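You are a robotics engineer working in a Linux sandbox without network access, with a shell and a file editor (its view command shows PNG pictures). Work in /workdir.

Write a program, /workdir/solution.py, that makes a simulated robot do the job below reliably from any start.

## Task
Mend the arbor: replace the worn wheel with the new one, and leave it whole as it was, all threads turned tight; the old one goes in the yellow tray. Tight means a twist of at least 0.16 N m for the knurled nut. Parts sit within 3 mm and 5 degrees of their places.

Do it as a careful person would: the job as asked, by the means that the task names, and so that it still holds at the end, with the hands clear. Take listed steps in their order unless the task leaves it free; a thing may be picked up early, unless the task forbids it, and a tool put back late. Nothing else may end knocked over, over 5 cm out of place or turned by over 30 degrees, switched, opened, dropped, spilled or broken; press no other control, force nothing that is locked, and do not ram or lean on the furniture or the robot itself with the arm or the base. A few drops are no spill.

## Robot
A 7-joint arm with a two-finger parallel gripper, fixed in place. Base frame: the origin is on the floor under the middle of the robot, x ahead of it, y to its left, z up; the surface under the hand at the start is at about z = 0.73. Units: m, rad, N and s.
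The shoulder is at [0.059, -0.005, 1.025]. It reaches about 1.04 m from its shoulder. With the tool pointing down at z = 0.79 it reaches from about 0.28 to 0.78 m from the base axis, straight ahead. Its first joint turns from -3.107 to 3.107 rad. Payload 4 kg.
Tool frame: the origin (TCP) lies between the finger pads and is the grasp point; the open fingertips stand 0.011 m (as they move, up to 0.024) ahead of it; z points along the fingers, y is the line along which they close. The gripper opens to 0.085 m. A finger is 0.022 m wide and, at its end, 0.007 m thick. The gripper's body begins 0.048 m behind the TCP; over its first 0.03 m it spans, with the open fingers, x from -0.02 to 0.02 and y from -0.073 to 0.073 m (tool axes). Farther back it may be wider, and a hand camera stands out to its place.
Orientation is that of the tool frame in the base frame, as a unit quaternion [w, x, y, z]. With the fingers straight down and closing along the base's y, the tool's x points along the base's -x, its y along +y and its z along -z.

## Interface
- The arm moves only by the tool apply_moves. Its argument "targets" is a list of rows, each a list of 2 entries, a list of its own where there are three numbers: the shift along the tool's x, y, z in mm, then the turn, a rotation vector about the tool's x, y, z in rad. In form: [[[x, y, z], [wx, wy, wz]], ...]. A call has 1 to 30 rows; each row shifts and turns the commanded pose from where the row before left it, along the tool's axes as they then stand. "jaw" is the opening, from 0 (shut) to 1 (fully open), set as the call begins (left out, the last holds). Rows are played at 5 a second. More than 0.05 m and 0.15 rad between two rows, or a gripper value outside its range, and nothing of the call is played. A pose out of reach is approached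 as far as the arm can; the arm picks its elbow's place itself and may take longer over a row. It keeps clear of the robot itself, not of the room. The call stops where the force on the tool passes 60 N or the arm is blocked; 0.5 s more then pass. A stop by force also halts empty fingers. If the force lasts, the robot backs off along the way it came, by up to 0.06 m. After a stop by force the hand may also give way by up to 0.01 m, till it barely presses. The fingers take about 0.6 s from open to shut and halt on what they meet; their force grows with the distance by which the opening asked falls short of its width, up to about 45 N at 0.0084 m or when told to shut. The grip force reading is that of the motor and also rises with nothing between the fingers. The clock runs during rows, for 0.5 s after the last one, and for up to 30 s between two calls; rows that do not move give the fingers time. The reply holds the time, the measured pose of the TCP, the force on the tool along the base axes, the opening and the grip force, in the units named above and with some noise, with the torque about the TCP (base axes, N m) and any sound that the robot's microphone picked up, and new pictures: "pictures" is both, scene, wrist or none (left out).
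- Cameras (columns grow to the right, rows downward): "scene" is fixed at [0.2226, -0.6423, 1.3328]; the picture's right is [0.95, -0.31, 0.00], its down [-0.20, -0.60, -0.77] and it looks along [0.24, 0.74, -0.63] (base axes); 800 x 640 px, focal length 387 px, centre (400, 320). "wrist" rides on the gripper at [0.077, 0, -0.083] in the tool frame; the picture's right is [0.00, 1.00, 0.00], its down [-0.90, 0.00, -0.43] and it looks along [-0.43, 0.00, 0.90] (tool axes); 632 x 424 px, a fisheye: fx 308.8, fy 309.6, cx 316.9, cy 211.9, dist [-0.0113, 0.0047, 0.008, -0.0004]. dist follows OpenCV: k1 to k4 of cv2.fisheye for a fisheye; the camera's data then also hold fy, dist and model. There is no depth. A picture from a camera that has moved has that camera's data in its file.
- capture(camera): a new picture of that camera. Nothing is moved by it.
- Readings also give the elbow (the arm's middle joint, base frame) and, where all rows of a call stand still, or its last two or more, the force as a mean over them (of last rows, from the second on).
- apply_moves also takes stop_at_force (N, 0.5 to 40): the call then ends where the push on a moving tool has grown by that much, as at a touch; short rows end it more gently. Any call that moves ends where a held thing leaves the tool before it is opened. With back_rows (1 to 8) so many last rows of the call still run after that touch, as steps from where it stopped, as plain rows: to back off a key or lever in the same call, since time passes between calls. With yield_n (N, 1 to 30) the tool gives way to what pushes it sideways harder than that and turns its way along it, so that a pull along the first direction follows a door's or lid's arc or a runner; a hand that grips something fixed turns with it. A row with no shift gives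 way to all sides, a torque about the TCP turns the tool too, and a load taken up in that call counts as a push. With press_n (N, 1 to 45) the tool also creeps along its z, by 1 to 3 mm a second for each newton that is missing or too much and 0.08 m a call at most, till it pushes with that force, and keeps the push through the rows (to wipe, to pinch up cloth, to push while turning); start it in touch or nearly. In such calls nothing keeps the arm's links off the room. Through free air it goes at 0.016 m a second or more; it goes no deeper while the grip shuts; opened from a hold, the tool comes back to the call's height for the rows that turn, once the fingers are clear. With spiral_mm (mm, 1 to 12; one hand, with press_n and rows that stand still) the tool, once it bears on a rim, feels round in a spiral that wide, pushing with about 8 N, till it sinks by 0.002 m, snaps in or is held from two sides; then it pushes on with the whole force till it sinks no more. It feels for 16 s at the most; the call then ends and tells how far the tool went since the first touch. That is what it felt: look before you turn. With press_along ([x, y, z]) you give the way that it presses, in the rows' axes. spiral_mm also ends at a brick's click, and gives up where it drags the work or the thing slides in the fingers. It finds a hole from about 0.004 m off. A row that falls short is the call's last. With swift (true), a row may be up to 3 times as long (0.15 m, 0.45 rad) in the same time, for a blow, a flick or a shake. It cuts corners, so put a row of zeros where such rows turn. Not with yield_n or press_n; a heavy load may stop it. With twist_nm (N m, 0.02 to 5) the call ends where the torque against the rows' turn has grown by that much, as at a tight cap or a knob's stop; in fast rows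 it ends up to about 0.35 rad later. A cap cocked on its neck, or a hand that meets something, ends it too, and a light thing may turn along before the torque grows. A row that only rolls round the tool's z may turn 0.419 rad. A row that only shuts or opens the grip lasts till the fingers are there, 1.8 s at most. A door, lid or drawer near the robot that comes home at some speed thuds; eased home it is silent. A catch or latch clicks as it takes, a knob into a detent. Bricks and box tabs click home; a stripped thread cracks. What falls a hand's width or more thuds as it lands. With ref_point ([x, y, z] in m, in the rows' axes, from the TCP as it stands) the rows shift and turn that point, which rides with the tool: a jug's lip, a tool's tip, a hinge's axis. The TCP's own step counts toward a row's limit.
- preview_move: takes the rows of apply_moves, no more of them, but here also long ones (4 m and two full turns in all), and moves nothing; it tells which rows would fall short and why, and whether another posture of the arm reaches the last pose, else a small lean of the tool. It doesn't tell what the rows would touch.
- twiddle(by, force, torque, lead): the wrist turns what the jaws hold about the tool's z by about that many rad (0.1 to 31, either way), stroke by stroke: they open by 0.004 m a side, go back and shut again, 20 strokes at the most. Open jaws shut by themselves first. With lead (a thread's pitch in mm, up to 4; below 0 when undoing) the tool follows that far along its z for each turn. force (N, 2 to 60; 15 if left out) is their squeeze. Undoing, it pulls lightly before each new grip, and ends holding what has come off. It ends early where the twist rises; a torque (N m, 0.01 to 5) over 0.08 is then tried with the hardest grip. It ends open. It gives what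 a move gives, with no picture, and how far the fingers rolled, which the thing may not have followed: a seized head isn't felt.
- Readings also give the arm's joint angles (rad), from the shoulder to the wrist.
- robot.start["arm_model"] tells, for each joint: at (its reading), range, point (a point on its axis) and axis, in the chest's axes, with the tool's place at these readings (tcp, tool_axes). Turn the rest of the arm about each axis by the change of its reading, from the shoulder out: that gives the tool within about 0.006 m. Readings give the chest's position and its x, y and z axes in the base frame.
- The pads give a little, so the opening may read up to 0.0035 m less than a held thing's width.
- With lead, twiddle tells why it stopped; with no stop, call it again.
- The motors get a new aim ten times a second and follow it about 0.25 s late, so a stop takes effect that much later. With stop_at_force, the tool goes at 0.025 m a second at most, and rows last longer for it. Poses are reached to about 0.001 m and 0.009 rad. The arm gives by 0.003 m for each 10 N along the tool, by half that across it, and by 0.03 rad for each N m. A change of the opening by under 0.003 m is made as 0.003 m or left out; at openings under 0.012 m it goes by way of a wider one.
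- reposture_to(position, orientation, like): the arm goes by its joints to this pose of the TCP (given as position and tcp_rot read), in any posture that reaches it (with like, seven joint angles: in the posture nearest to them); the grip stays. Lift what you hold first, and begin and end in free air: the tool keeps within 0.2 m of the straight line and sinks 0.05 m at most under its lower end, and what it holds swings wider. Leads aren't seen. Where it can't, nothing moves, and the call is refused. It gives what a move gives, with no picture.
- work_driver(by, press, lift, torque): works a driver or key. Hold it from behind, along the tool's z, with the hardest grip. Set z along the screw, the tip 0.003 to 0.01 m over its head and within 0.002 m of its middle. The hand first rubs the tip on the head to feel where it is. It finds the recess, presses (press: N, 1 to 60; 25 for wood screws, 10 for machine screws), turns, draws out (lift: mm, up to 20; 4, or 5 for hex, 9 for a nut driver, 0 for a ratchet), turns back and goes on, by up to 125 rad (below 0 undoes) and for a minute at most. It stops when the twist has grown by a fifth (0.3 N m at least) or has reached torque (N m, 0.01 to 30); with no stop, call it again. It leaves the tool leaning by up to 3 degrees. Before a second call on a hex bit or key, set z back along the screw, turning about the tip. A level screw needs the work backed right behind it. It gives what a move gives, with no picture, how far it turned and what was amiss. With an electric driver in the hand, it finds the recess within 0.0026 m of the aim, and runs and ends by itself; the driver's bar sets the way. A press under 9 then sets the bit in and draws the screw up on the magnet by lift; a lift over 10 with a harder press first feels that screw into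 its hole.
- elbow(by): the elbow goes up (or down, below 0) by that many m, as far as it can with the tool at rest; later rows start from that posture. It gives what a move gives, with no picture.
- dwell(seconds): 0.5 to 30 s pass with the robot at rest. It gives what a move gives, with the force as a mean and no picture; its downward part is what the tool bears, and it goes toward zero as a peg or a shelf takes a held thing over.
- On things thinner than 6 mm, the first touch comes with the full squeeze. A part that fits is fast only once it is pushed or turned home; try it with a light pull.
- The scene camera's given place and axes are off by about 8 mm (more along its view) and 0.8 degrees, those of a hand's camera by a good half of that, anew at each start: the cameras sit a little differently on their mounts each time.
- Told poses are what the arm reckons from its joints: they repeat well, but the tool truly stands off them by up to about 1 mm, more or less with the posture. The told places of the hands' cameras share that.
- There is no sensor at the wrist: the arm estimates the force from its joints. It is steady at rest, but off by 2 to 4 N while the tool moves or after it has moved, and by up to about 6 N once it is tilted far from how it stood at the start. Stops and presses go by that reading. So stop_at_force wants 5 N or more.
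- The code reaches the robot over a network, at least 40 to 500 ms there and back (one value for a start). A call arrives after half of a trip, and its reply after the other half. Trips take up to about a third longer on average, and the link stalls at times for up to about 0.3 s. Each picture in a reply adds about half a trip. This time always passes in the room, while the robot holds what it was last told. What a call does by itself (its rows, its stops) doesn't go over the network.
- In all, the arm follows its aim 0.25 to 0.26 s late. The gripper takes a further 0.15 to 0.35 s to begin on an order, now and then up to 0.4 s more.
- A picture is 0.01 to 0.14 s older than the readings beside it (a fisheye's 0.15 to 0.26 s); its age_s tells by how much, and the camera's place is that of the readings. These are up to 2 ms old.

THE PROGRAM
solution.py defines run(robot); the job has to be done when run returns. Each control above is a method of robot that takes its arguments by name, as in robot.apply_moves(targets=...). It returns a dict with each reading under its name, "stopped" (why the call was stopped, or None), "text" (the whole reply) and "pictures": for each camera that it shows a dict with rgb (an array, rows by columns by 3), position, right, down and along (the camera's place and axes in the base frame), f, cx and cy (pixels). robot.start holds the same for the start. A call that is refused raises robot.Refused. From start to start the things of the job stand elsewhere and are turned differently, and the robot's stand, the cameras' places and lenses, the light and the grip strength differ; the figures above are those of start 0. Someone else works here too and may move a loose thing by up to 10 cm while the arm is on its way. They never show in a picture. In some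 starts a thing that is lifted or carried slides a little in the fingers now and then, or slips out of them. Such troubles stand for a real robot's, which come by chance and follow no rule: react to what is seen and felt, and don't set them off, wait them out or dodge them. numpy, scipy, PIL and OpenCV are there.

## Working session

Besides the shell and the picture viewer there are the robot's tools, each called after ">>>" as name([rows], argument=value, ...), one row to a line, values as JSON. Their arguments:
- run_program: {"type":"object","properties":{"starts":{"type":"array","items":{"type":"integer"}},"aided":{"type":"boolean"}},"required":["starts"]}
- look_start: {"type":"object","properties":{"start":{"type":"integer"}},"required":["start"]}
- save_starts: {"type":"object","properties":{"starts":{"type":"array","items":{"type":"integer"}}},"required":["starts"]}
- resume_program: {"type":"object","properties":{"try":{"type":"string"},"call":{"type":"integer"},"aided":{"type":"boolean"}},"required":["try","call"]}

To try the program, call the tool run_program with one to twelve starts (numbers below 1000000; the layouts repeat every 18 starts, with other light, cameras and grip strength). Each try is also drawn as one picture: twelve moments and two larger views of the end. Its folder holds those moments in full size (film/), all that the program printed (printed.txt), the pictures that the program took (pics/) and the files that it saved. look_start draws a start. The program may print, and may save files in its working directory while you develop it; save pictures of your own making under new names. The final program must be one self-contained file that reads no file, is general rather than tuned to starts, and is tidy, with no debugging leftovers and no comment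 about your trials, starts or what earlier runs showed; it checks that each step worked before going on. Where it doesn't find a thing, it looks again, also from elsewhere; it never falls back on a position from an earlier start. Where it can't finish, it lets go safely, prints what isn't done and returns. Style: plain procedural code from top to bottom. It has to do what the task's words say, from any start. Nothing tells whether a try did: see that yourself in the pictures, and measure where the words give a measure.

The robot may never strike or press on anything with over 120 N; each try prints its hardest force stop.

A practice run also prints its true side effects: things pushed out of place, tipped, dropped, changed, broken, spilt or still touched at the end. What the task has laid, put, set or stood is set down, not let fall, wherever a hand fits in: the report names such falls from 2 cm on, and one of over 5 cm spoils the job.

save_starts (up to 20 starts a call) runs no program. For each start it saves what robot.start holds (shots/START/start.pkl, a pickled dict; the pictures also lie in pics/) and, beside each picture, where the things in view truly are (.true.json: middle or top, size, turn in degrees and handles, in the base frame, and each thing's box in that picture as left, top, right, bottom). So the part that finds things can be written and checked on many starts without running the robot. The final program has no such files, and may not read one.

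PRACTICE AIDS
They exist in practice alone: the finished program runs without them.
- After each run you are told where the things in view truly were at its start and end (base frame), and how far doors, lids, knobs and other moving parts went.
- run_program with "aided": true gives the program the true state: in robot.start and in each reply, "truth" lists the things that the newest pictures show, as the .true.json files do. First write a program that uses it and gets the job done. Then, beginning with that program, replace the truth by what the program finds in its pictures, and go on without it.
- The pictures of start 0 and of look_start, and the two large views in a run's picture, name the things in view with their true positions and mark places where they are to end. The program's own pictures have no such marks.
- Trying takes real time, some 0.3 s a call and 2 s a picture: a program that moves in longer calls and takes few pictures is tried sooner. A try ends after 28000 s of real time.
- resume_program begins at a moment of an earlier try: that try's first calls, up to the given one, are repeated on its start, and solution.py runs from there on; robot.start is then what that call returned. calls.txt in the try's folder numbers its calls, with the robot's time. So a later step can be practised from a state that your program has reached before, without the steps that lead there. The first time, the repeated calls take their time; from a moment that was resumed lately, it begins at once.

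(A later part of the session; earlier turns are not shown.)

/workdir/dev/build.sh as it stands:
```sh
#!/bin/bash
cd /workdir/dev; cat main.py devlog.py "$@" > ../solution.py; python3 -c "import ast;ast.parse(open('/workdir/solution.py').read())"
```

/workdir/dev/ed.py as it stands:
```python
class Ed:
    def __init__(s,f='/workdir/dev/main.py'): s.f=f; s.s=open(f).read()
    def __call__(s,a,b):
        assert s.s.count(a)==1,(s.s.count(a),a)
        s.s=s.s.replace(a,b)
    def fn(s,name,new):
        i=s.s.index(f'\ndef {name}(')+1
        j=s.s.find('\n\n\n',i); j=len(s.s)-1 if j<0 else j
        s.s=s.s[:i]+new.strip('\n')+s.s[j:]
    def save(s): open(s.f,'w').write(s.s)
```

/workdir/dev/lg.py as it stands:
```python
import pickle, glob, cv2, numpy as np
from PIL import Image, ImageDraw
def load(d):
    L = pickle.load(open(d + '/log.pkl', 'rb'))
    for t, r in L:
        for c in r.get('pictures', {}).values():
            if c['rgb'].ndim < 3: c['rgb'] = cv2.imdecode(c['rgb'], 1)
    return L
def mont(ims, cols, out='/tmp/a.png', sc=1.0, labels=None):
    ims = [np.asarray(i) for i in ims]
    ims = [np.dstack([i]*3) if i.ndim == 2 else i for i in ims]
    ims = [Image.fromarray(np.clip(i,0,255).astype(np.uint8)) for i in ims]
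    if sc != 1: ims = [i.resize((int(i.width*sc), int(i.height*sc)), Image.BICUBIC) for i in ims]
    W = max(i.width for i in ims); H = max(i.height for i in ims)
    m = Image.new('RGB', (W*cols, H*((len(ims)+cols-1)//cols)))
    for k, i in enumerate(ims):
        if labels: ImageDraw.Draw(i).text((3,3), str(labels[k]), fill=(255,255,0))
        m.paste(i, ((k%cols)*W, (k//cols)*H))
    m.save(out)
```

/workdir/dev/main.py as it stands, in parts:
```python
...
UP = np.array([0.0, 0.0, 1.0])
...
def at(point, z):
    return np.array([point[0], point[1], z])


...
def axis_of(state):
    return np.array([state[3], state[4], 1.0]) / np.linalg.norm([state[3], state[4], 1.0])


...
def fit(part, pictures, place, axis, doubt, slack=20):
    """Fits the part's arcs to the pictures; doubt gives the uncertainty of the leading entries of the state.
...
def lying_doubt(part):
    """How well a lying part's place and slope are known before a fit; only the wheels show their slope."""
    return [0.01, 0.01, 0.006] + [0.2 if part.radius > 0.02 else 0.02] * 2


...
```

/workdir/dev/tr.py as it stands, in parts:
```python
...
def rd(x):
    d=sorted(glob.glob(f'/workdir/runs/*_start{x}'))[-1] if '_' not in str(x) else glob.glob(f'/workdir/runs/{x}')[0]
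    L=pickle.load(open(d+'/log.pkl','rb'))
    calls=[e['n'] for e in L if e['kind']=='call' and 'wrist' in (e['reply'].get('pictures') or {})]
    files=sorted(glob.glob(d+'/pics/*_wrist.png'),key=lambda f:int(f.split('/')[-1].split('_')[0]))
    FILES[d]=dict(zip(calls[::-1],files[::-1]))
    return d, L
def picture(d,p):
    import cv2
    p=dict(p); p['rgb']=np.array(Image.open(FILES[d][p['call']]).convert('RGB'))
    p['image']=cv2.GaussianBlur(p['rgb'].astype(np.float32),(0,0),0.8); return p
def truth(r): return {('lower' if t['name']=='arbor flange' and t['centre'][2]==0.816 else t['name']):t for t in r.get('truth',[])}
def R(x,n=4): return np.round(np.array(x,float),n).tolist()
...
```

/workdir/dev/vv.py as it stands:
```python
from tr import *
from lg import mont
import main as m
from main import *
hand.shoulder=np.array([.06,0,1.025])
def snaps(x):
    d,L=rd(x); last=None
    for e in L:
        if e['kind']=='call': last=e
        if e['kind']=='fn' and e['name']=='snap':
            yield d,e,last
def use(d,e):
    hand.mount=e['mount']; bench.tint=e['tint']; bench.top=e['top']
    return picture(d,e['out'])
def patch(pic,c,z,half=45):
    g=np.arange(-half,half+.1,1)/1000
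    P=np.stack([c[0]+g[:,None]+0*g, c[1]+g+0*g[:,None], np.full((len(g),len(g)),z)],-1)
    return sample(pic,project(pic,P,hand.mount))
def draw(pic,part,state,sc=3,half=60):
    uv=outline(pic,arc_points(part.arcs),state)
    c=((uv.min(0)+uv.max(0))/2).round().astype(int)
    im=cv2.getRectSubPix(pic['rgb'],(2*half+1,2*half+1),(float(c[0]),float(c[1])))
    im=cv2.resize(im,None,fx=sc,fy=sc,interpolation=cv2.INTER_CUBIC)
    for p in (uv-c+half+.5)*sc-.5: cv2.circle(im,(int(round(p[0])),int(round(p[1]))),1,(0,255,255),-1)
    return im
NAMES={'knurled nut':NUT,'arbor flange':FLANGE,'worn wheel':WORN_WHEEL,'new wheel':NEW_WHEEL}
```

View /tmp/a.png

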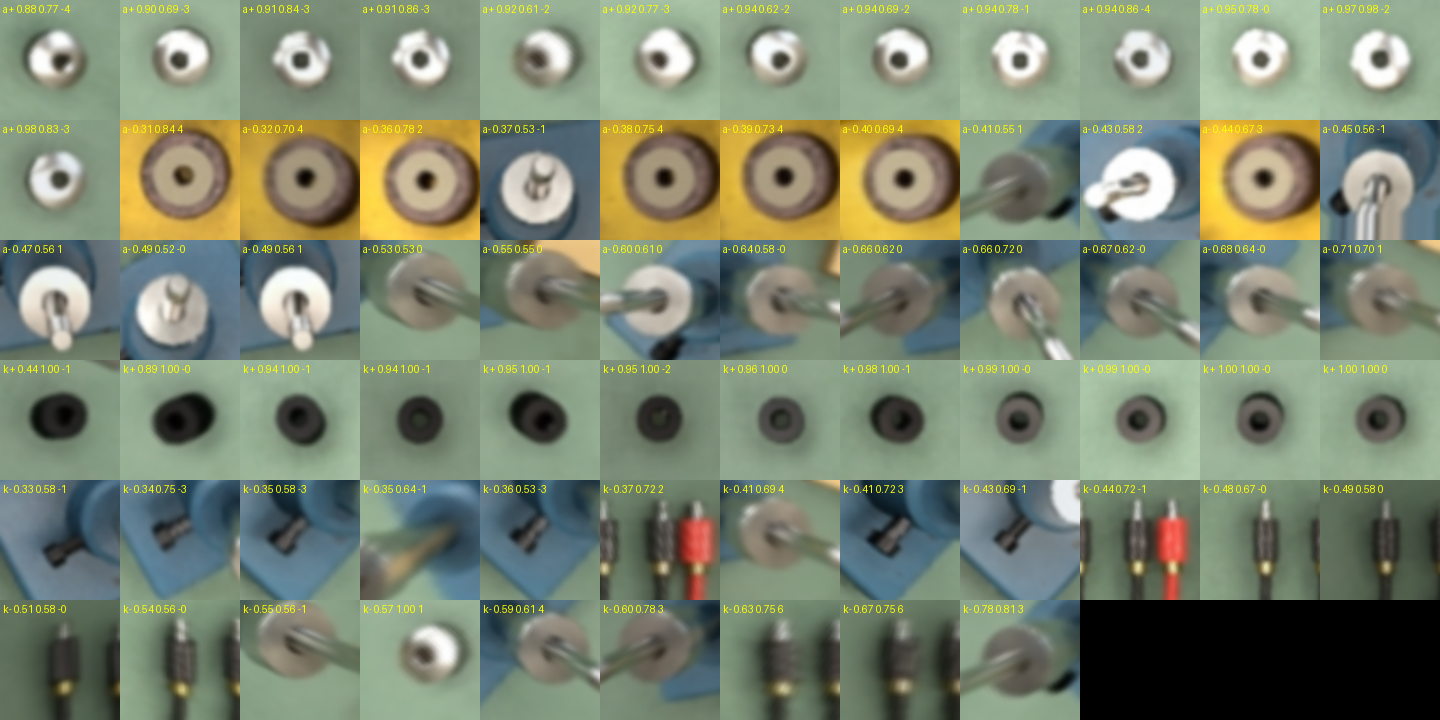

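```bash
cd /workdir/dev; python3 - <<'E'
from ed import Ed
rep=Ed()
rep('''        if fit(part, [picture], at(place, z), UP, lying_doubt(part), slack=6)[1] > 0.6:''','''        if score.max() * fit(part, [picture], at(place, z), UP, lying_doubt(part), slack=6)[1] > 0.5:''')
rep('score.max() < 0.55','score.max() < 0.5')
rep.save()
E
./build.sh
```

```text
(no output)
```

>>> run_program(starts=[36,37,38,40,45,53], aided=true)

```text
start 36: the program ran to its end; ended at 576 s after 277 calls; force stops 0; side effects: none; picture: runs/009_start36/film.png
truly, at the start (base frame, m): arbor middle [0.569, 0.021, 0.796], turned -80.0 degrees; new wheel middle [0.49, 0.233, 0.747], turned -4.0 degrees; arbor flange middle [0.569, 0.021, 0.844], turned -80.0 degrees; knurled nut middle [0.569, 0.021, 0.857], turned -80.0 degrees; worn wheel middle [0.569, 0.021, 0.83], turned -80.0 degrees; tray top [0.51, -0.231, 0.734], turned -98.0 degrees; yellow tray middle [0.51, -0.231, 0.745], turned -98.0 degrees
truly, at the end (base frame, m): arbor middle [0.569, 0.021, 0.796], turned -80.0 degrees; new wheel middle [0.569, 0.021, 0.83], turned 59.0 degrees; arbor flange middle [0.419, -0.067, 0.736], turned -86.0 degrees; knurled nut middle [0.406, 0.014, 0.737], turned 160.0 degrees; worn wheel middle [0.511, -0.232, 0.742], turned -78.0 degrees; tray top [0.51, -0.231, 0.734], turned -98.0 degrees; yellow tray middle [0.51, -0.231, 0.745], turned -98.0 degrees; wheel board middle [0.53, 0.241, 0.74], turned -110.0 degrees
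Trying again: the flange has shifted in the fingers.
Trying again: the fingers did not close on the flange.
Trying again: the flange has shifted in the fingers.
Trying again: the flange has shifted in the fingers.
Trying again: the flange has shifted in the fingers.
Stopped: the flange has shifted in the fingers. Not done: put the flange on, put the nut on, tighten the nut, check the tray.

start 37: the program ran to its end; ended at 502 s after 272 calls; force stops 0; side effects: none; picture: runs/009_start37/film.png
truly, at the start (base frame, m): arbor middle [0.754, -0.11, 0.796], turned -150.0 degrees; new wheel middle [0.68, 0.043, 0.747], turned 128.0 degrees; arbor flange middle [0.754, -0.11, 0.844], turned -150.0 degrees; knurled nut middle [0.754, -0.11, 0.857], turned -150.0 degrees; worn wheel middle [0.754, -0.11, 0.83], turned -150.0 degrees; tray top [0.709, -0.343, 0.734], turned -90.0 degrees; wheel board middle [0.71, 0.157, 0.74], turned -66.0 degrees
truly, at the end (base frame, m): arbor middle [0.754, -0.11, 0.796], turned -150.0 degrees; new wheel middle [0.754, -0.11, 0.83], turned -155.0 degrees; arbor flange middle [0.582, -0.165, 0.736], turned -153.0 degrees; knurled nut middle [0.597, -0.085, 0.737], turned 97.0 degrees; worn wheel middle [0.709, -0.342, 0.742], turned -133.0 degrees; tray top [0.709, -0.343, 0.734], turned -90.0 degrees; yellow tray middle [0.709, -0.343, 0.745], turned -90.0 degrees; wheel board middle [0.71, 0.157, 0.74], turned -66.0 degrees
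Trying again: the flange has shifted in the fingers.
Trying again: the flange has shifted in the fingers.
Trying again: the flange has shifted in the fingers.
Trying again: the flange has shifted in the fingers.
Trying again: the flange has shifted in the fingers.
Stopped: the flange has shifted in the fingers. Not done: put the flange on, put the nut on, tighten the nut, check the tray.

start 38: the program ran to its end; ended at 664 s after 297 calls; force stops 0; side effects: none; picture: runs/009_start38/film.png
truly, at the start (base frame, m): arbor middle [0.699, -0.155, 0.796], turned -115.0 degrees; new wheel middle [0.526, 0.139, 0.747], turned -26.0 degrees; arbor flange middle [0.699, -0.155, 0.844], turned -115.0 degrees; knurled nut middle [0.699, -0.155, 0.857], turned -115.0 degrees; worn wheel middle [0.699, -0.155, 0.83], turned -115.0 degrees; tray top [0.584, -0.398, 0.734], turned -71.0 degrees; yellow tray middle [0.584, -0.398, 0.745], turned -71.0 degrees
truly, at the end (base frame, m): arbor middle [0.699, -0.155, 0.796], turned -115.0 degrees; new wheel middle [0.699, -0.155, 0.83], turned 34.0 degrees; arbor flange middle [0.699, -0.155, 0.844], turned -28.0 degrees; knurled nut middle [0.699, -0.155, 0.857], turned -120.0 degrees; worn wheel middle [0.584, -0.396, 0.742], turned -73.0 degrees; tray top [0.584, -0.398, 0.734], turned -71.0 degrees; yellow tray middle [0.584, -0.398, 0.745], turned -71.0 degrees
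Done: the new wheel is on, the nut is tight and the worn wheel is in the tray.

start 40: the program ran to its end; ended at 702 s after 316 calls; force stops 0; side effects: none; picture: runs/009_start40/film.png
truly, at the start (base frame, m): arbor middle [0.675, -0.138, 0.796], turned -61.0 degrees; new wheel middle [0.778, 0.06, 0.746], turned -127.0 degrees; arbor flange middle [0.675, -0.138, 0.844], turned -61.0 degrees; knurled nut middle [0.675, -0.138, 0.857], turned -61.0 degrees; worn wheel middle [0.675, -0.138, 0.83], turned -61.0 degrees; tray top [0.7, -0.36, 0.734], turned -93.0 degrees
truly, at the end (base frame, m): arbor middle [0.675, -0.138, 0.796], turned -61.0 degrees; new wheel middle [0.674, -0.138, 0.83], turned -58.0 degrees; arbor flange middle [0.674, -0.138, 0.844], turned 32.0 degrees; knurled nut middle [0.675, -0.138, 0.857], turned -87.0 degrees; worn wheel middle [0.701, -0.36, 0.742], turned -62.0 degrees; tray top [0.7, -0.36, 0.734], turned -93.0 degrees; yellow tray middle [0.7, -0.36, 0.745], turned -93.0 degrees
Trying again: the new wheel is not where it was seen.
Trying again: the new wheel is not where it was seen.
Trying again: the new wheel does not go on the spindle.
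Done: the new wheel is on, the nut is tight and the worn wheel is in the tray.

start 45: the program ran to its end; ended at 484 s after 262 calls; force stops 0; side effects: ga flange2 on the floor; picture: runs/009_start45/film.png
truly, at the start (base frame, m): arbor middle [0.765, -0.058, 0.796], turned -43.0 degrees; new wheel middle [0.7, 0.226, 0.747], turned 178.0 degrees; arbor flange middle [0.765, -0.058, 0.844], turned -43.0 degrees; knurled nut middle [0.765, -0.058, 0.857], turned -43.0 degrees; worn wheel middle [0.765, -0.058, 0.83], turned -43.0 degrees; tray top [0.676, -0.287, 0.734], turned -72.0 degrees
truly, at the end (base frame, m): arbor middle [0.765, -0.058, 0.796], turned -43.0 degrees; new wheel middle [0.765, -0.058, 0.83], turned -116.0 degrees; knurled nut middle [0.604, -0.046, 0.737], turned -141.0 degrees; worn wheel middle [0.676, -0.286, 0.742], turned -11.0 degrees; tray top [0.676, -0.287, 0.734], turned -72.0 degrees; yellow tray middle [0.676, -0.287, 0.745], turned -72.0 degrees
Trying again: the flange slipped out of the fingers.
Trying again: the flange slipped out of the fingers.
Trying again: the flange is nowhere to be seen.
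Trying again: the flange is nowhere to be seen.
Trying again: the flange is nowhere to be seen.
Trying again: the flange is nowhere to be seen.
Stopped: the flange is nowhere to be seen. Not done: put the flange on, put the nut on, tighten the nut, check the tray.

start 53: the program ran to its end; ended at 576 s after 272 calls; force stops 0; side effects: none; picture: runs/009_start53/film.png
truly, at the start (base frame, m): arbor middle [0.646, 0.081, 0.796], turned -84.0 degrees; new wheel middle [0.515, 0.216, 0.746], turned 37.0 degrees; arbor flange middle [0.646, 0.081, 0.844], turned -84.0 degrees; knurled nut middle [0.646, 0.081, 0.857], turned -84.0 degrees; worn wheel middle [0.646, 0.081, 0.83], turned -84.0 degrees; tray top [0.574, -0.197, 0.734], turned -71.0 degrees; wheel board middle [0.595, 0.285, 0.74], turned -90.0 degrees; yellow tray middle [0.574, -0.197, 0.745], turned -71.0 degrees
truly, at the end (base frame, m): arbor middle [0.646, 0.081, 0.796], turned -84.0 degrees; new wheel middle [0.646, 0.081, 0.83], turned -116.0 degrees; arbor flange middle [0.488, 0.06, 0.736], turned -157.0 degrees; knurled nut middle [0.572, 0.206, 0.746], turned 89.0 degrees; worn wheel middle [0.575, -0.196, 0.742], turned -77.0 degrees; tray top [0.574, -0.197, 0.734], turned -71.0 degrees; yellow tray middle [0.574, -0.197, 0.745], turned -71.0 degrees; wheel board middle [0.595, 0.285, 0.74], turned -90.0 degrees
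Trying again: the nut slipped out of the fingers.
Trying again: the new wheel slipped out of the fingers.
Trying again: the flange has shifted in the fingers.
Trying again: the fingers did not close on the flange.
Trying again: the flange has shifted in the fingers.
Trying again: the fingers did not close on the flange.
Trying again: the flange has shifted in the fingers.
Stopped: the flange has shifted in the fingers. Not done: put the flange on, put the nut on, tighten the nut, check the tray.
```

```bash
cd /workdir/dev; cat > t6.py <<'E'
# draw fits of a part
from vv import *
ims=[];lab=[]
name=sys.argv[1]; part=[p for p in NAMES.values() if p.name==name][0]; tn=[k for k,p in NAMES.items() if p is part][0]
for x in sys.argv[2:]:
    d,L=rd(x); T={}
    for e in L:
        if e['kind']=='call':
            c=e
            if 'truth' in e['reply'] and e['name']=='capture': T=truth(e['reply'])
        if e['kind']=='fn' and e['name']=='fit' and e['args'][0]==name and not e['kw']:
            if len(e['args'][1])==1 and not c['part']: continue
            pic=picture(d,e['args'][1][-1]); st,q=e['out']
            t=T.get(tn); err=R((st[:3]-axis_of(st)*part.height/2-t['centre'])*1000,1) if t else None
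            ims.append(draw(pic,part,st,sc=2,half=55 if part.radius<.02 else 70)); lab.append(f"{x} {e['n']} q{q:.2f} {err}\n{R(st[3:5],2)} tilt {t and t['tilt']}")
mont(ims[:36],6,labels=lab)
E
python3 t6.py flange 36 37 38 40 53; python3 tr.py 45 0 400 | grep -B7 -A3 "!! .*slipped" | cut -c1-220 | head -40
```

```text
84 203s run>take_off>lift_off>reach_for_stack>go x2  p[0.7644, -0.0589, 0.8809] F[-0.0, -1.0, 0.0] Tz-0.01 w0.0459 
85 205s run>take_off>lift_off>reach_for_stack>lower>go x7 {'stop_at_force': 7} p[0.764, -0.0585, 0.8636] F[2.0, -1.0, -0.0] Tz0.14 w0.0459 
86 207s run>take_off>lift_off>grip>set_opening x1 {'jaw': 0.0} p[0.7641, -0.0586, 0.8641] F[2.0, -1.0, -1.0] Tz0.17 w0.0335 
87 210s run>take_off>lift_off>go x9 {'stop_at_force': 20} p[0.7637, -0.0592, 0.902] F[1.0, 1.0, -1.0] Tz-0.02 w0.0335 
88 212s run>take_off>park>look>travel>go x8  p[0.5422, -0.0398, 0.9028] F[1.0, -0.0, -1.0] Tz-0.06 w0.0335 
89 SNAP run>take_off>park>look>snap new wh[0.7, 0.226, 0.747]/0 arbor [0.543, -0.04, 0.882]/0 knurle[0.604, -0.046, 0.737]/0 worn w[0.765, -0.058, 0.83]/0
90 214s run>take_off>park>set_down>travel>go x4  p[0.5899, -0.1291, 0.9016] F[1.0, -0.0, -0.0] Tz0.05 w0.0 stopped in row 4: the held thing left the tool; the commanded pose is 
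   !! set_down: the flange slipped out of the fingers
   !! take_off: the flange slipped out of the fingers
91 215s ake_off>is_on_spindle>stack_height>set_opening x1 {'jaw': 0.212} p[0.5898, -0.1287, 0.9014] F[1.0, 0.0, -0.0] Tz-0.03 w0.0181 
92 217s >take_off>is_on_spindle>stack_height>travel>go x7  p[0.7646, -0.059, 0.9009] F[1.0, -1.0, -2.0] Tz0.02 w0.0181 
93 221s n>take_off>is_on_spindle>stack_height>lower>go x22 {'stop_at_force': 7} p[0.7642, -0.0585, 0.8621] F[-0.0, -0.0, 0.0] Tz0.08 w0.0181 stopped in row 16: the force on the tool changed by as much as was ask
--
147 317s run>put_on>pick_up>go x2  p[0.5882, -0.1244, 0.8044] F[-1.0, 0.0, -1.0] Tz0.31 w0.0853 
148 318s run>put_on>pick_up>set_opening x1 {'jaw': 0.541} p[0.5886, -0.1239, 0.8048] F[-1.0, 0.0, -1.0] Tz-0.04 w0.0459 
149 321s run>put_on>pick_up>go x13 {'stop_at_force': 7} p[0.5879, -0.1238, 0.7587] F[-0.0, -2.0, -0.0] Tz0.08 w0.0459 
150 323s run>put_on>pick_up>grip>set_opening x1 {'jaw': 0.0} p[0.5879, -0.1239, 0.7589] F[-0.0, -2.0, -0.0] Tz0.11 w0.0332 
151 324s run>put_on>pick_up>go x3  p[0.5881, -0.1245, 0.8039] F[0.0, -1.0, -1.0] Tz0.08 w0.0332 
152 326s run>put_on>slide_on>travel>rise>go x4  p[0.5884, -0.1245, 0.9027] F[1.0, 0.0, -0.0] Tz-0.02 w0.0332 
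153 329s run>put_on>slide_on>travel>go x14  p[0.7477, -0.0656, 0.902] F[2.0, -0.0, 0.0] Tz-0.08 w0.0 stopped in row 12: the held thing left the tool; the commanded pose is
   !! put_on: the flange slipped out of the fingers
154 330s >put_on>is_on_spindle>stack_height>set_opening x1 {'jaw': 0.212} p[0.7477, -0.0656, 0.9021] F[2.0, 0.0, 1.0] Tz0.06 w0.0181 
155 331s un>put_on>is_on_spindle>stack_height>travel>go x2  p[0.7638, -0.0591, 0.9003] F[1.0, -1.0, -0.0] Tz0.01 w0.0181 
156 335s run>put_on>is_on_spindle>stack_height>lower>go x21 {'stop_at_force': 7} p[0.7633, -0.0592, 0.8622] F[-1.0, -2.0, -0.0] Tz0.18 w0.0181 stopped in row 16: the force on the tool changed by as much as was ask
```

View /tmp/a.png

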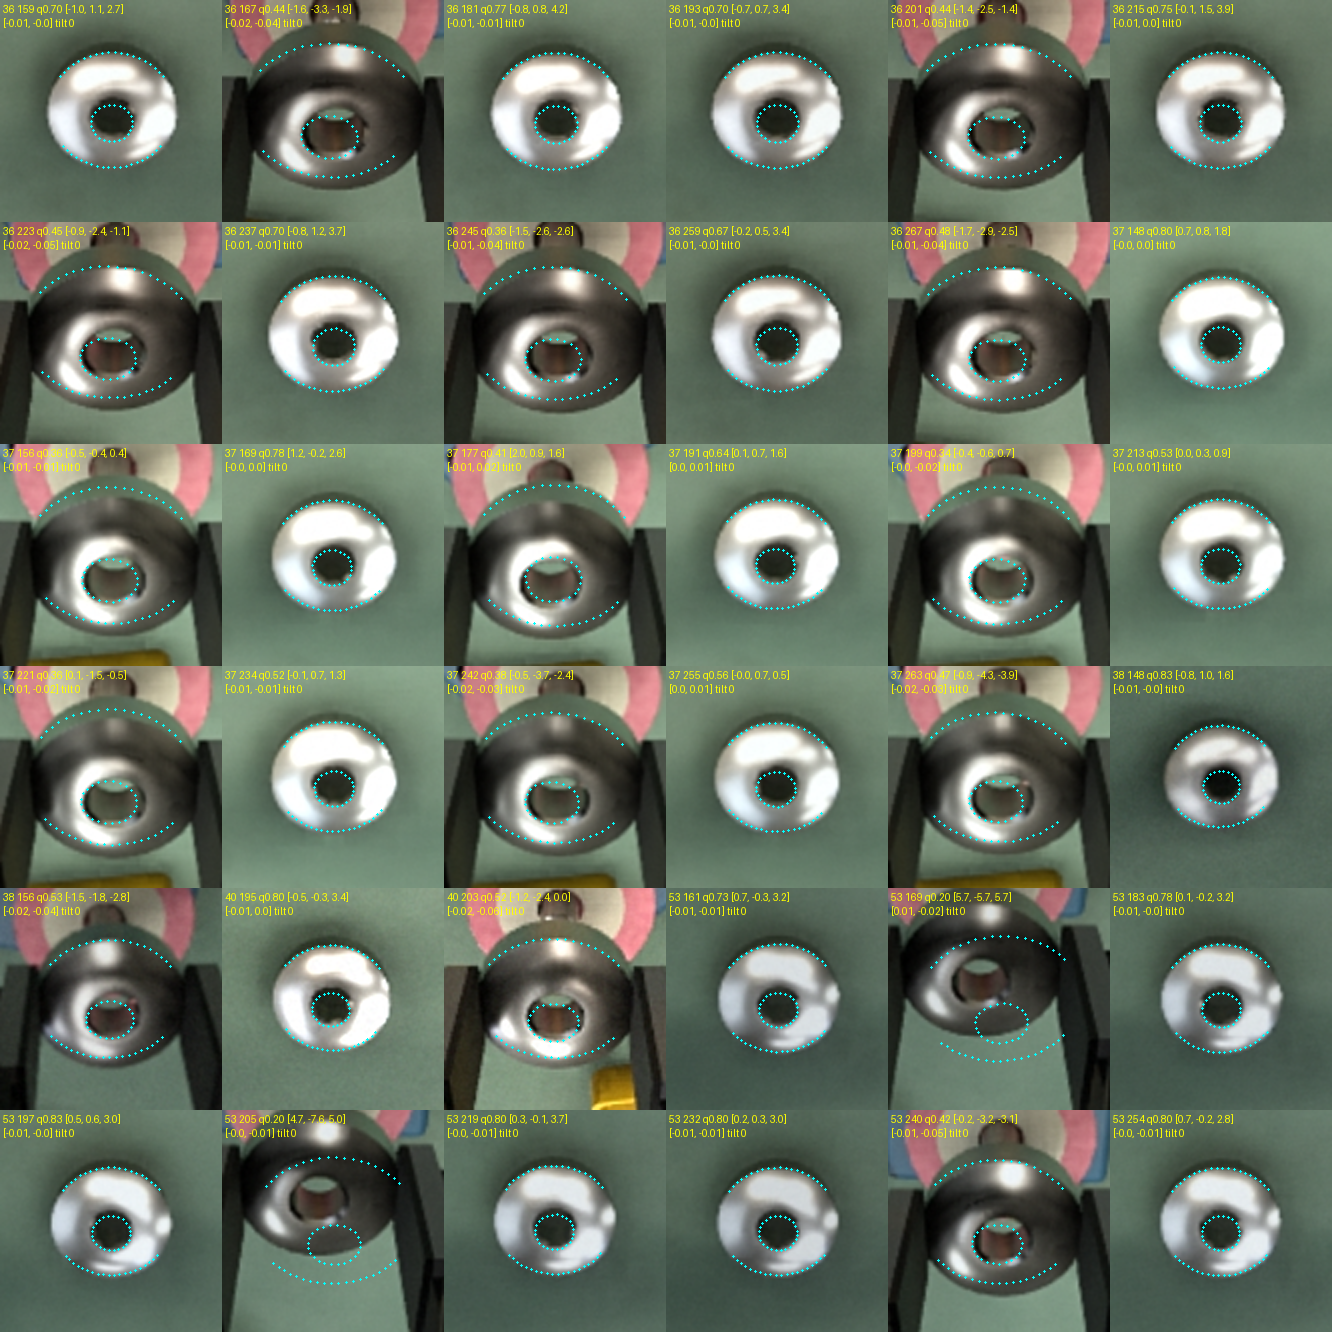

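```bash
cd /workdir/dev; python3 t6.py "new wheel" 36 37 38 40 45 53; python3 tr.py 40 118 200 | grep -v "SNAP\|stack_height 0" | cut -c1-200 | sed 's/: the force on the tool.*//' | head -90
```

```text
   tray_outline [array([ 0.70022804, -0.35978252]), np.float64(-0.05400171637186313), np.True_]
   fit worn wheel n1 [0.7011, -0.3606, 0.7519, -0.005, 0.0052] q1.00
   spot_part [ 0.701 -0.36 ]
   tray_outline [array([ 0.70022804, -0.35978252]), np.float64(-0.05400171637186313), np.True_]
   stow_worn_wheel None
119 281s run>put_on>pick_up>search>look>travel>go x13  p[0.7336, 0.0614, 0.9285] F[-1.0, -1.0, 1.0] Tz0.18 w0.0853 
   fit new wheel n1 [0.7789, 0.0594, 0.7507, 0.0469, 0.0251] q0.88
   spot_part [0.779 0.059]
   fit new wheel n1 [0.7789, 0.0594, 0.7507, 0.0469, 0.0251] q0.88
   plan_grip [array([0.77891161, 0.05935348, 0.75824034]), np.float64(0.08238478655793732), np.float64(7.703719777548943e-34)]
121 288s run>put_on>pick_up>travel>go x3  p[0.7786, 0.0589, 0.9008] F[-3.0, -1.0, 0.0] Tz0.2 w0.0853 
122 290s run>put_on>pick_up>travel>go x4  p[0.7792, 0.0597, 0.8134] F[-1.0, 0.0, 1.0] Tz0.1 w0.0853 
   fit new wheel n2 [0.7792, 0.0592, 0.7513, 0.0463, 0.0258] q0.44
   !! put_on: the new wheel is not where it was seen
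124 292s run>put_on>pick_up>search>look>travel>rise>go x4  p[0.7787, 0.0595, 0.9012] F[-2.0, -0.0, 1.0] Tz0.35 w0.0853 
125 294s run>put_on>pick_up>search>look>travel>go x3  p[0.7348, 0.0549, 0.9306] F[-3.0, 0.0, -0.0] Tz0.17 w0.0853 
   fit new wheel n1 [0.7786, 0.06, 0.7506, 0.0476, -0.0047] q0.87
   spot_part [0.778 0.06 ]
   fit new wheel n1 [0.7786, 0.06, 0.7506, 0.0476, -0.0047] q0.87
   plan_grip [array([0.77862754, 0.06000944, 0.75814739]), np.float64(0.08332386673548309), np.float64(7.703719777548943e-34)]
127 301s run>put_on>pick_up>travel>go x3  p[0.7782, 0.0606, 0.9008] F[-2.0, -0.0, 2.0] Tz0.21 w0.0853 
128 303s run>put_on>pick_up>travel>go x4  p[0.779, 0.0598, 0.8125] F[-2.0, -1.0, 3.0] Tz0.15 w0.0853 
   fit new wheel n2 [0.7788, 0.0598, 0.7512, 0.0478, -0.0039] q0.48
   !! put_on: the new wheel is not where it was seen
130 308s run>put_on>pick_up>search>look>travel>rise>go x4  p[0.7788, 0.0605, 0.9011] F[-3.0, 2.0, 2.0] Tz0.07 w0.0853 
131 310s run>put_on>pick_up>search>look>travel>go x3  p[0.7335, 0.0561, 0.9308] F[-2.0, -0.0, 2.0] Tz0.18 w0.0853 
   fit new wheel n1 [0.779, 0.0598, 0.7507, 0.0455, 0.0021] q0.86
   spot_part [0.779 0.06 ]
   fit new wheel n1 [0.779, 0.0598, 0.7507, 0.0455, 0.0021] q0.86
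   plan_grip [array([0.77899031, 0.05981877, 0.75818341]), np.float64(0.08301862136579127), np.float64(0.0)]
133 316s run>put_on>pick_up>travel>go x3  p[0.7789, 0.0598, 0.9002] F[-1.0, 0.0, 1.0] Tz0.04 w0.0853 
134 318s run>put_on>pick_up>travel>go x4  p[0.7783, 0.0595, 0.8131] F[-1.0, 1.0, 2.0] Tz0.2 w0.0853 
   fit new wheel n2 [0.7791, 0.0598, 0.7513, 0.0454, 0.002] q0.53
   plan_grip [array([0.77905032, 0.05984683, 0.75875617]), np.float64(0.0830504844306337), np.float64(-7.703719777548943e-34)]
136 323s run>put_on>pick_up>go x2  p[0.7791, 0.0592, 0.8036] F[-2.0, 1.0, 2.0] Tz0.21 w0.0853 
137 324s run>put_on>pick_up>set_opening x1 {'jaw': 0.753} p[0.7788, 0.0598, 0.8037] F[-2.0, 1.0, 2.0] Tz0.22 w0.0645 
138 328s run>put_on>pick_up>go x13 {'stop_at_force': 7} p[0.7797, 0.06, 0.7593] F[-2.0, 0.0, 1.0] Tz0.32 w0.0645 
139 330s run>put_on>pick_up>grip>set_opening x1 {'jaw': 0.0} p[0.78, 0.0599, 0.7602] F[-3.0, 0.0, 4.0] Tz0.36 w0.0504 
140 331s run>put_on>pick_up>go x3  p[0.779, 0.0602, 0.8051] F[0.0, -0.0, 0.0] Tz0.12 w0.0504 
141 333s run>put_on>slide_on>travel>rise>go x4  p[0.7786, 0.0603, 0.901] F[-1.0, -1.0, 1.0] Tz0.22 w0.0504 
142 336s run>put_on>slide_on>travel>go x11  p[0.6737, -0.1376, 0.901] F[-2.0, -0.0, 1.0] Tz0.04 w0.0504 
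   fit new wheel n1 [0.6735, -0.1363, 0.8966, 0.0436, 0.2512] q0.94
   check_grip True [1.3, -0.0, 4.4] 0.243
144 338s run>put_on>slide_on>go x3  p[0.674, -0.1405, 0.8908] F[-1.0, -0.0, 1.0] Tz0.16 w0.0504 
145 339s run>put_on>slide_on>go x2  p[0.674, -0.1401, 0.892] F[-1.0, 0.0, 0.0] Tz0.16 w0.0504 
146 342s run>put_on>slide_on>lower>go x20 {'stop_at_force': 7} p[0.674, -0.139, 0.8719] F[-2.0, 1.0, 1.0] Tz0.08 w0.0504 stopped in row 10
147 343s run>put_on>slide_on>lower>go x13 {'stop_at_force': 7} p[0.674, -0.139, 0.872] F[-2.0, 1.0, 1.0] Tz0.13 w0.0504 stopped in row 3
148 352s run>put_on>slide_on x2 {'press_n': 10, 'spiral_mm': 6} p[0.6739, -0.1391, 0.8651] F[-0.0, 0.0, 0.0] Tz0.01 w0.0504 stopped in row 2: it sank and bears again, or is held from two sides; 
149 354s run>put_on>slide_on>lower>go x11 {'stop_at_force': 7} p[0.6741, -0.1393, 0.8617] F[0.0, 1.0, -3.0] Tz-0.03 w0.0504 stopped in row 4
150 356s run>put_on>slide_on>lower>go x10 {'stop_at_force': 7} p[0.6743, -0.1393, 0.8611] F[-2.0, 1.0, -1.0] Tz0.02 w0.0504 stopped in row 4
151 357s run>put_on>slide_on>park>look>travel>rise>go x3  p[0.6737, -0.1386, 0.8976] F[-0.0, -0.0, -1.0] Tz0.1 w0.0504 
152 361s run>put_on>slide_on>park>look>travel>go x13  p[0.4568, -0.0889, 0.8966] F[-1.0, 0.0, 0.0] Tz0.16 w0.0504 
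154 363s run>put_on>slide_on>park>set_down>travel>go x6  p[0.5307, 0.0679, 0.896] F[-3.0, -2.0, 1.0] Tz0.24 w0.0504 
155 365s run>put_on>slide_on>park>set_down>travel>go x4  p[0.5311, 0.0666, 0.7951] F[-2.0, 1.0, 1.0] Tz0.07 w0.0504 
156 369s run>put_on>slide_on>park>set_down>lower>go x21 {'stop_at_force': 7} p[0.5311, 0.0668, 0.7542] F[-1.0, 1.0, 3.0] Tz0.09 w0.0504 stopped in row 16
157 370s run>put_on>slide_on>park>set_down>lower>go x7 {'stop_at_force': 7} p[0.5325, 0.0672, 0.7538] F[-2.0, 0.0, 3.0] Tz0.02 w0.0504 stopped in row 3
158 372s _on>slide_on>park>set_down>release>set_opening x1 {'jaw': 0.741} p[0.5317, 0.0668, 0.7535] F[-2.0, 1.0, 2.0] Tz0.03 w0.0637 
159 374s run>put_on>slide_on>park>set_down>rise>go x6  p[0.531, 0.0666, 0.9016] F[-3.0, 0.0, 1.0] Tz0.04 w0.0637 
   set_down None
   !! put_on: the new wheel does not go on the spindle
160 375s >put_on>is_on_spindle>stack_height>set_opening x1 {'jaw': 0.212} p[0.531, 0.0666, 0.9013] F[-3.0, 0.0, 1.0] Tz0.02 w0.0179 
161 378s un>put_on>is_on_spindle>stack_height>travel>go x9  p[0.673, -0.1393, 0.9009] F[1.0, 1.0, 1.0] Tz0.12 w0.0179 
162 383s run>put_on>is_on_spindle>stack_height>lower>go x22 {'stop_at_force': 7} p[0.6737, -0.1392, 0.8462] F[-2.0, -1.0, 2.0] Tz0.28 w0.0179 stopped in row 22
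163 384s run>put_on>is_on_spindle>stack_height>go x2  p[0.6744, -0.1394, 0.8488] F[-1.0, -2.0, 0.0] Tz0.11 w0.0179 
164 386s run>put_on>pick_up>search>look>rise>go x3  p[0.6742, -0.1393, 0.9014] F[-0.0, -1.0, 0.0] Tz0.12 w0.0179 
165 388s run>put_on>pick_up>search>look>set_opening x1 {'jaw': 1.0} p[0.6742, -0.1395, 0.9011] F[-0.0, -2.0, 0.0] Tz0.12 w0.0853 
166 390s run>put_on>pick_up>search>look>travel>go x9  p[0.4912, 0.062, 0.9317] F[-2.0, -0.0, 2.0] Tz0.17 w0.0853 
   fit new wheel n1 [0.5326, 0.066, 0.75, 0.0041, -0.0021] q1.00
   spot_part [0.533 0.066]
   fit new wheel n1 [0.5326, 0.066, 0.75, 0.0041, -0.0021] q1.00
   plan_grip [array([0.53262174, 0.065994  , 0.75746976]), np.float64(0.13876580749112716), np.float64(0.0)]
168 393s run>put_on>pick_up>travel>go x3  p[0.5326, 0.0663, 0.9002] F[-1.0, 0.0, 1.0] Tz0.25 w0.0853 
169 394s run>put_on>pick_up>travel>go x4  p[0.5327, 0.0658, 0.8123] F[-1.0, -1.0, 2.0] Tz0.23 w0.0853 
   fit new wheel n2 [0.5325, 0.066, 0.7463, 0.0037, -0.0007] q1.00
   plan_grip [array([0.53247094, 0.06597166, 0.75383709]), np.float64(0.13876315931010755), np.float64(0.0)]
171 397s run>put_on>pick_up>go x2  p[0.5331, 0.0664, 0.7992] F[-2.0, 0.0, 0.0] Tz0.25 w0.0853 
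172 398s run>put_on>pick_up>set_opening x1 {'jaw': 0.753} p[0.5332, 0.0663, 0.7994] F[-2.0, 0.0, 0.0] Tz0.24 w0.0645 
173 402s run>put_on>pick_up>go x13 {'stop_at_force': 7} p[0.5316, 0.0659, 0.7538] F[-2.0, 2.0, 2.0] Tz0.29 w0.0645 
174 404s run>put_on>pick_up>grip>set_opening x1 {'jaw': 0.0} p[0.5317, 0.066, 0.7542] F[-2.0, 0.0, 3.0] Tz0.21 w0.0499 
175 405s run>put_on>pick_up>go x3  p[0.5311, 0.0657, 0.7985] F[-2.0, -0.0, -0.0] Tz0.12 w0.0499 
176 407s run>put_on>slide_on>travel>rise>go x4  p[0.5313, 0.0661, 0.9011] F[-2.0, 0.0, -1.0] Tz0.09 w0.0499 
177 410s run>put_on>slide_on>travel>go x11  p[0.6758, -0.1383, 0.8993] F[-2.0, -1.0, 1.0] Tz0.24 w0.0499 
   fit new wheel n1 [0.6752, -0.1378, 0.8918, -0.0054, -0.0011] q0.93
   check_grip True [0.4, -0.0, 7.5] -0.004
179 411s run>put_on>slide_on>go x2  p[0.6739, -0.1392, 0.8945] F[-2.0, -1.0, 0.0] Tz0.16 w0.0499 
180 412s run>put_on>slide_on>go x2  p[0.6736, -0.1382, 0.8953] F[-2.0, -0.0, 1.0] Tz0.12 w0.0499 
181 417s run>put_on>slide_on>lower>go x20 {'stop_at_force': 7} p[0.6739, -0.1385, 0.8464] F[-2.0, 0.0, 2.0] Tz0.25 w0.0499 stopped in row 20
182 419s run>put_on>slide_on>release>set_opening x1 {'jaw': 0.741} p[0.6739, -0.1385, 0.8464] F[-2.0, 1.0, 1.0] Tz0.22 w0.0637 
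183 420s run>put_on>is_on_spindle>stack_height>rise>go x3  p[0.674, -0.1387, 0.9007] F[-0.0, -1.0, 2.0] Tz0.18 w0.0637 
184 422s >put_on>is_on_spindle>stack_height>set_opening x1 {'jaw': 0.212} p[0.6741, -0.1389, 0.9006] F[-0.0, -1.0, 2.0] Tz0.17 w0.0179 
```

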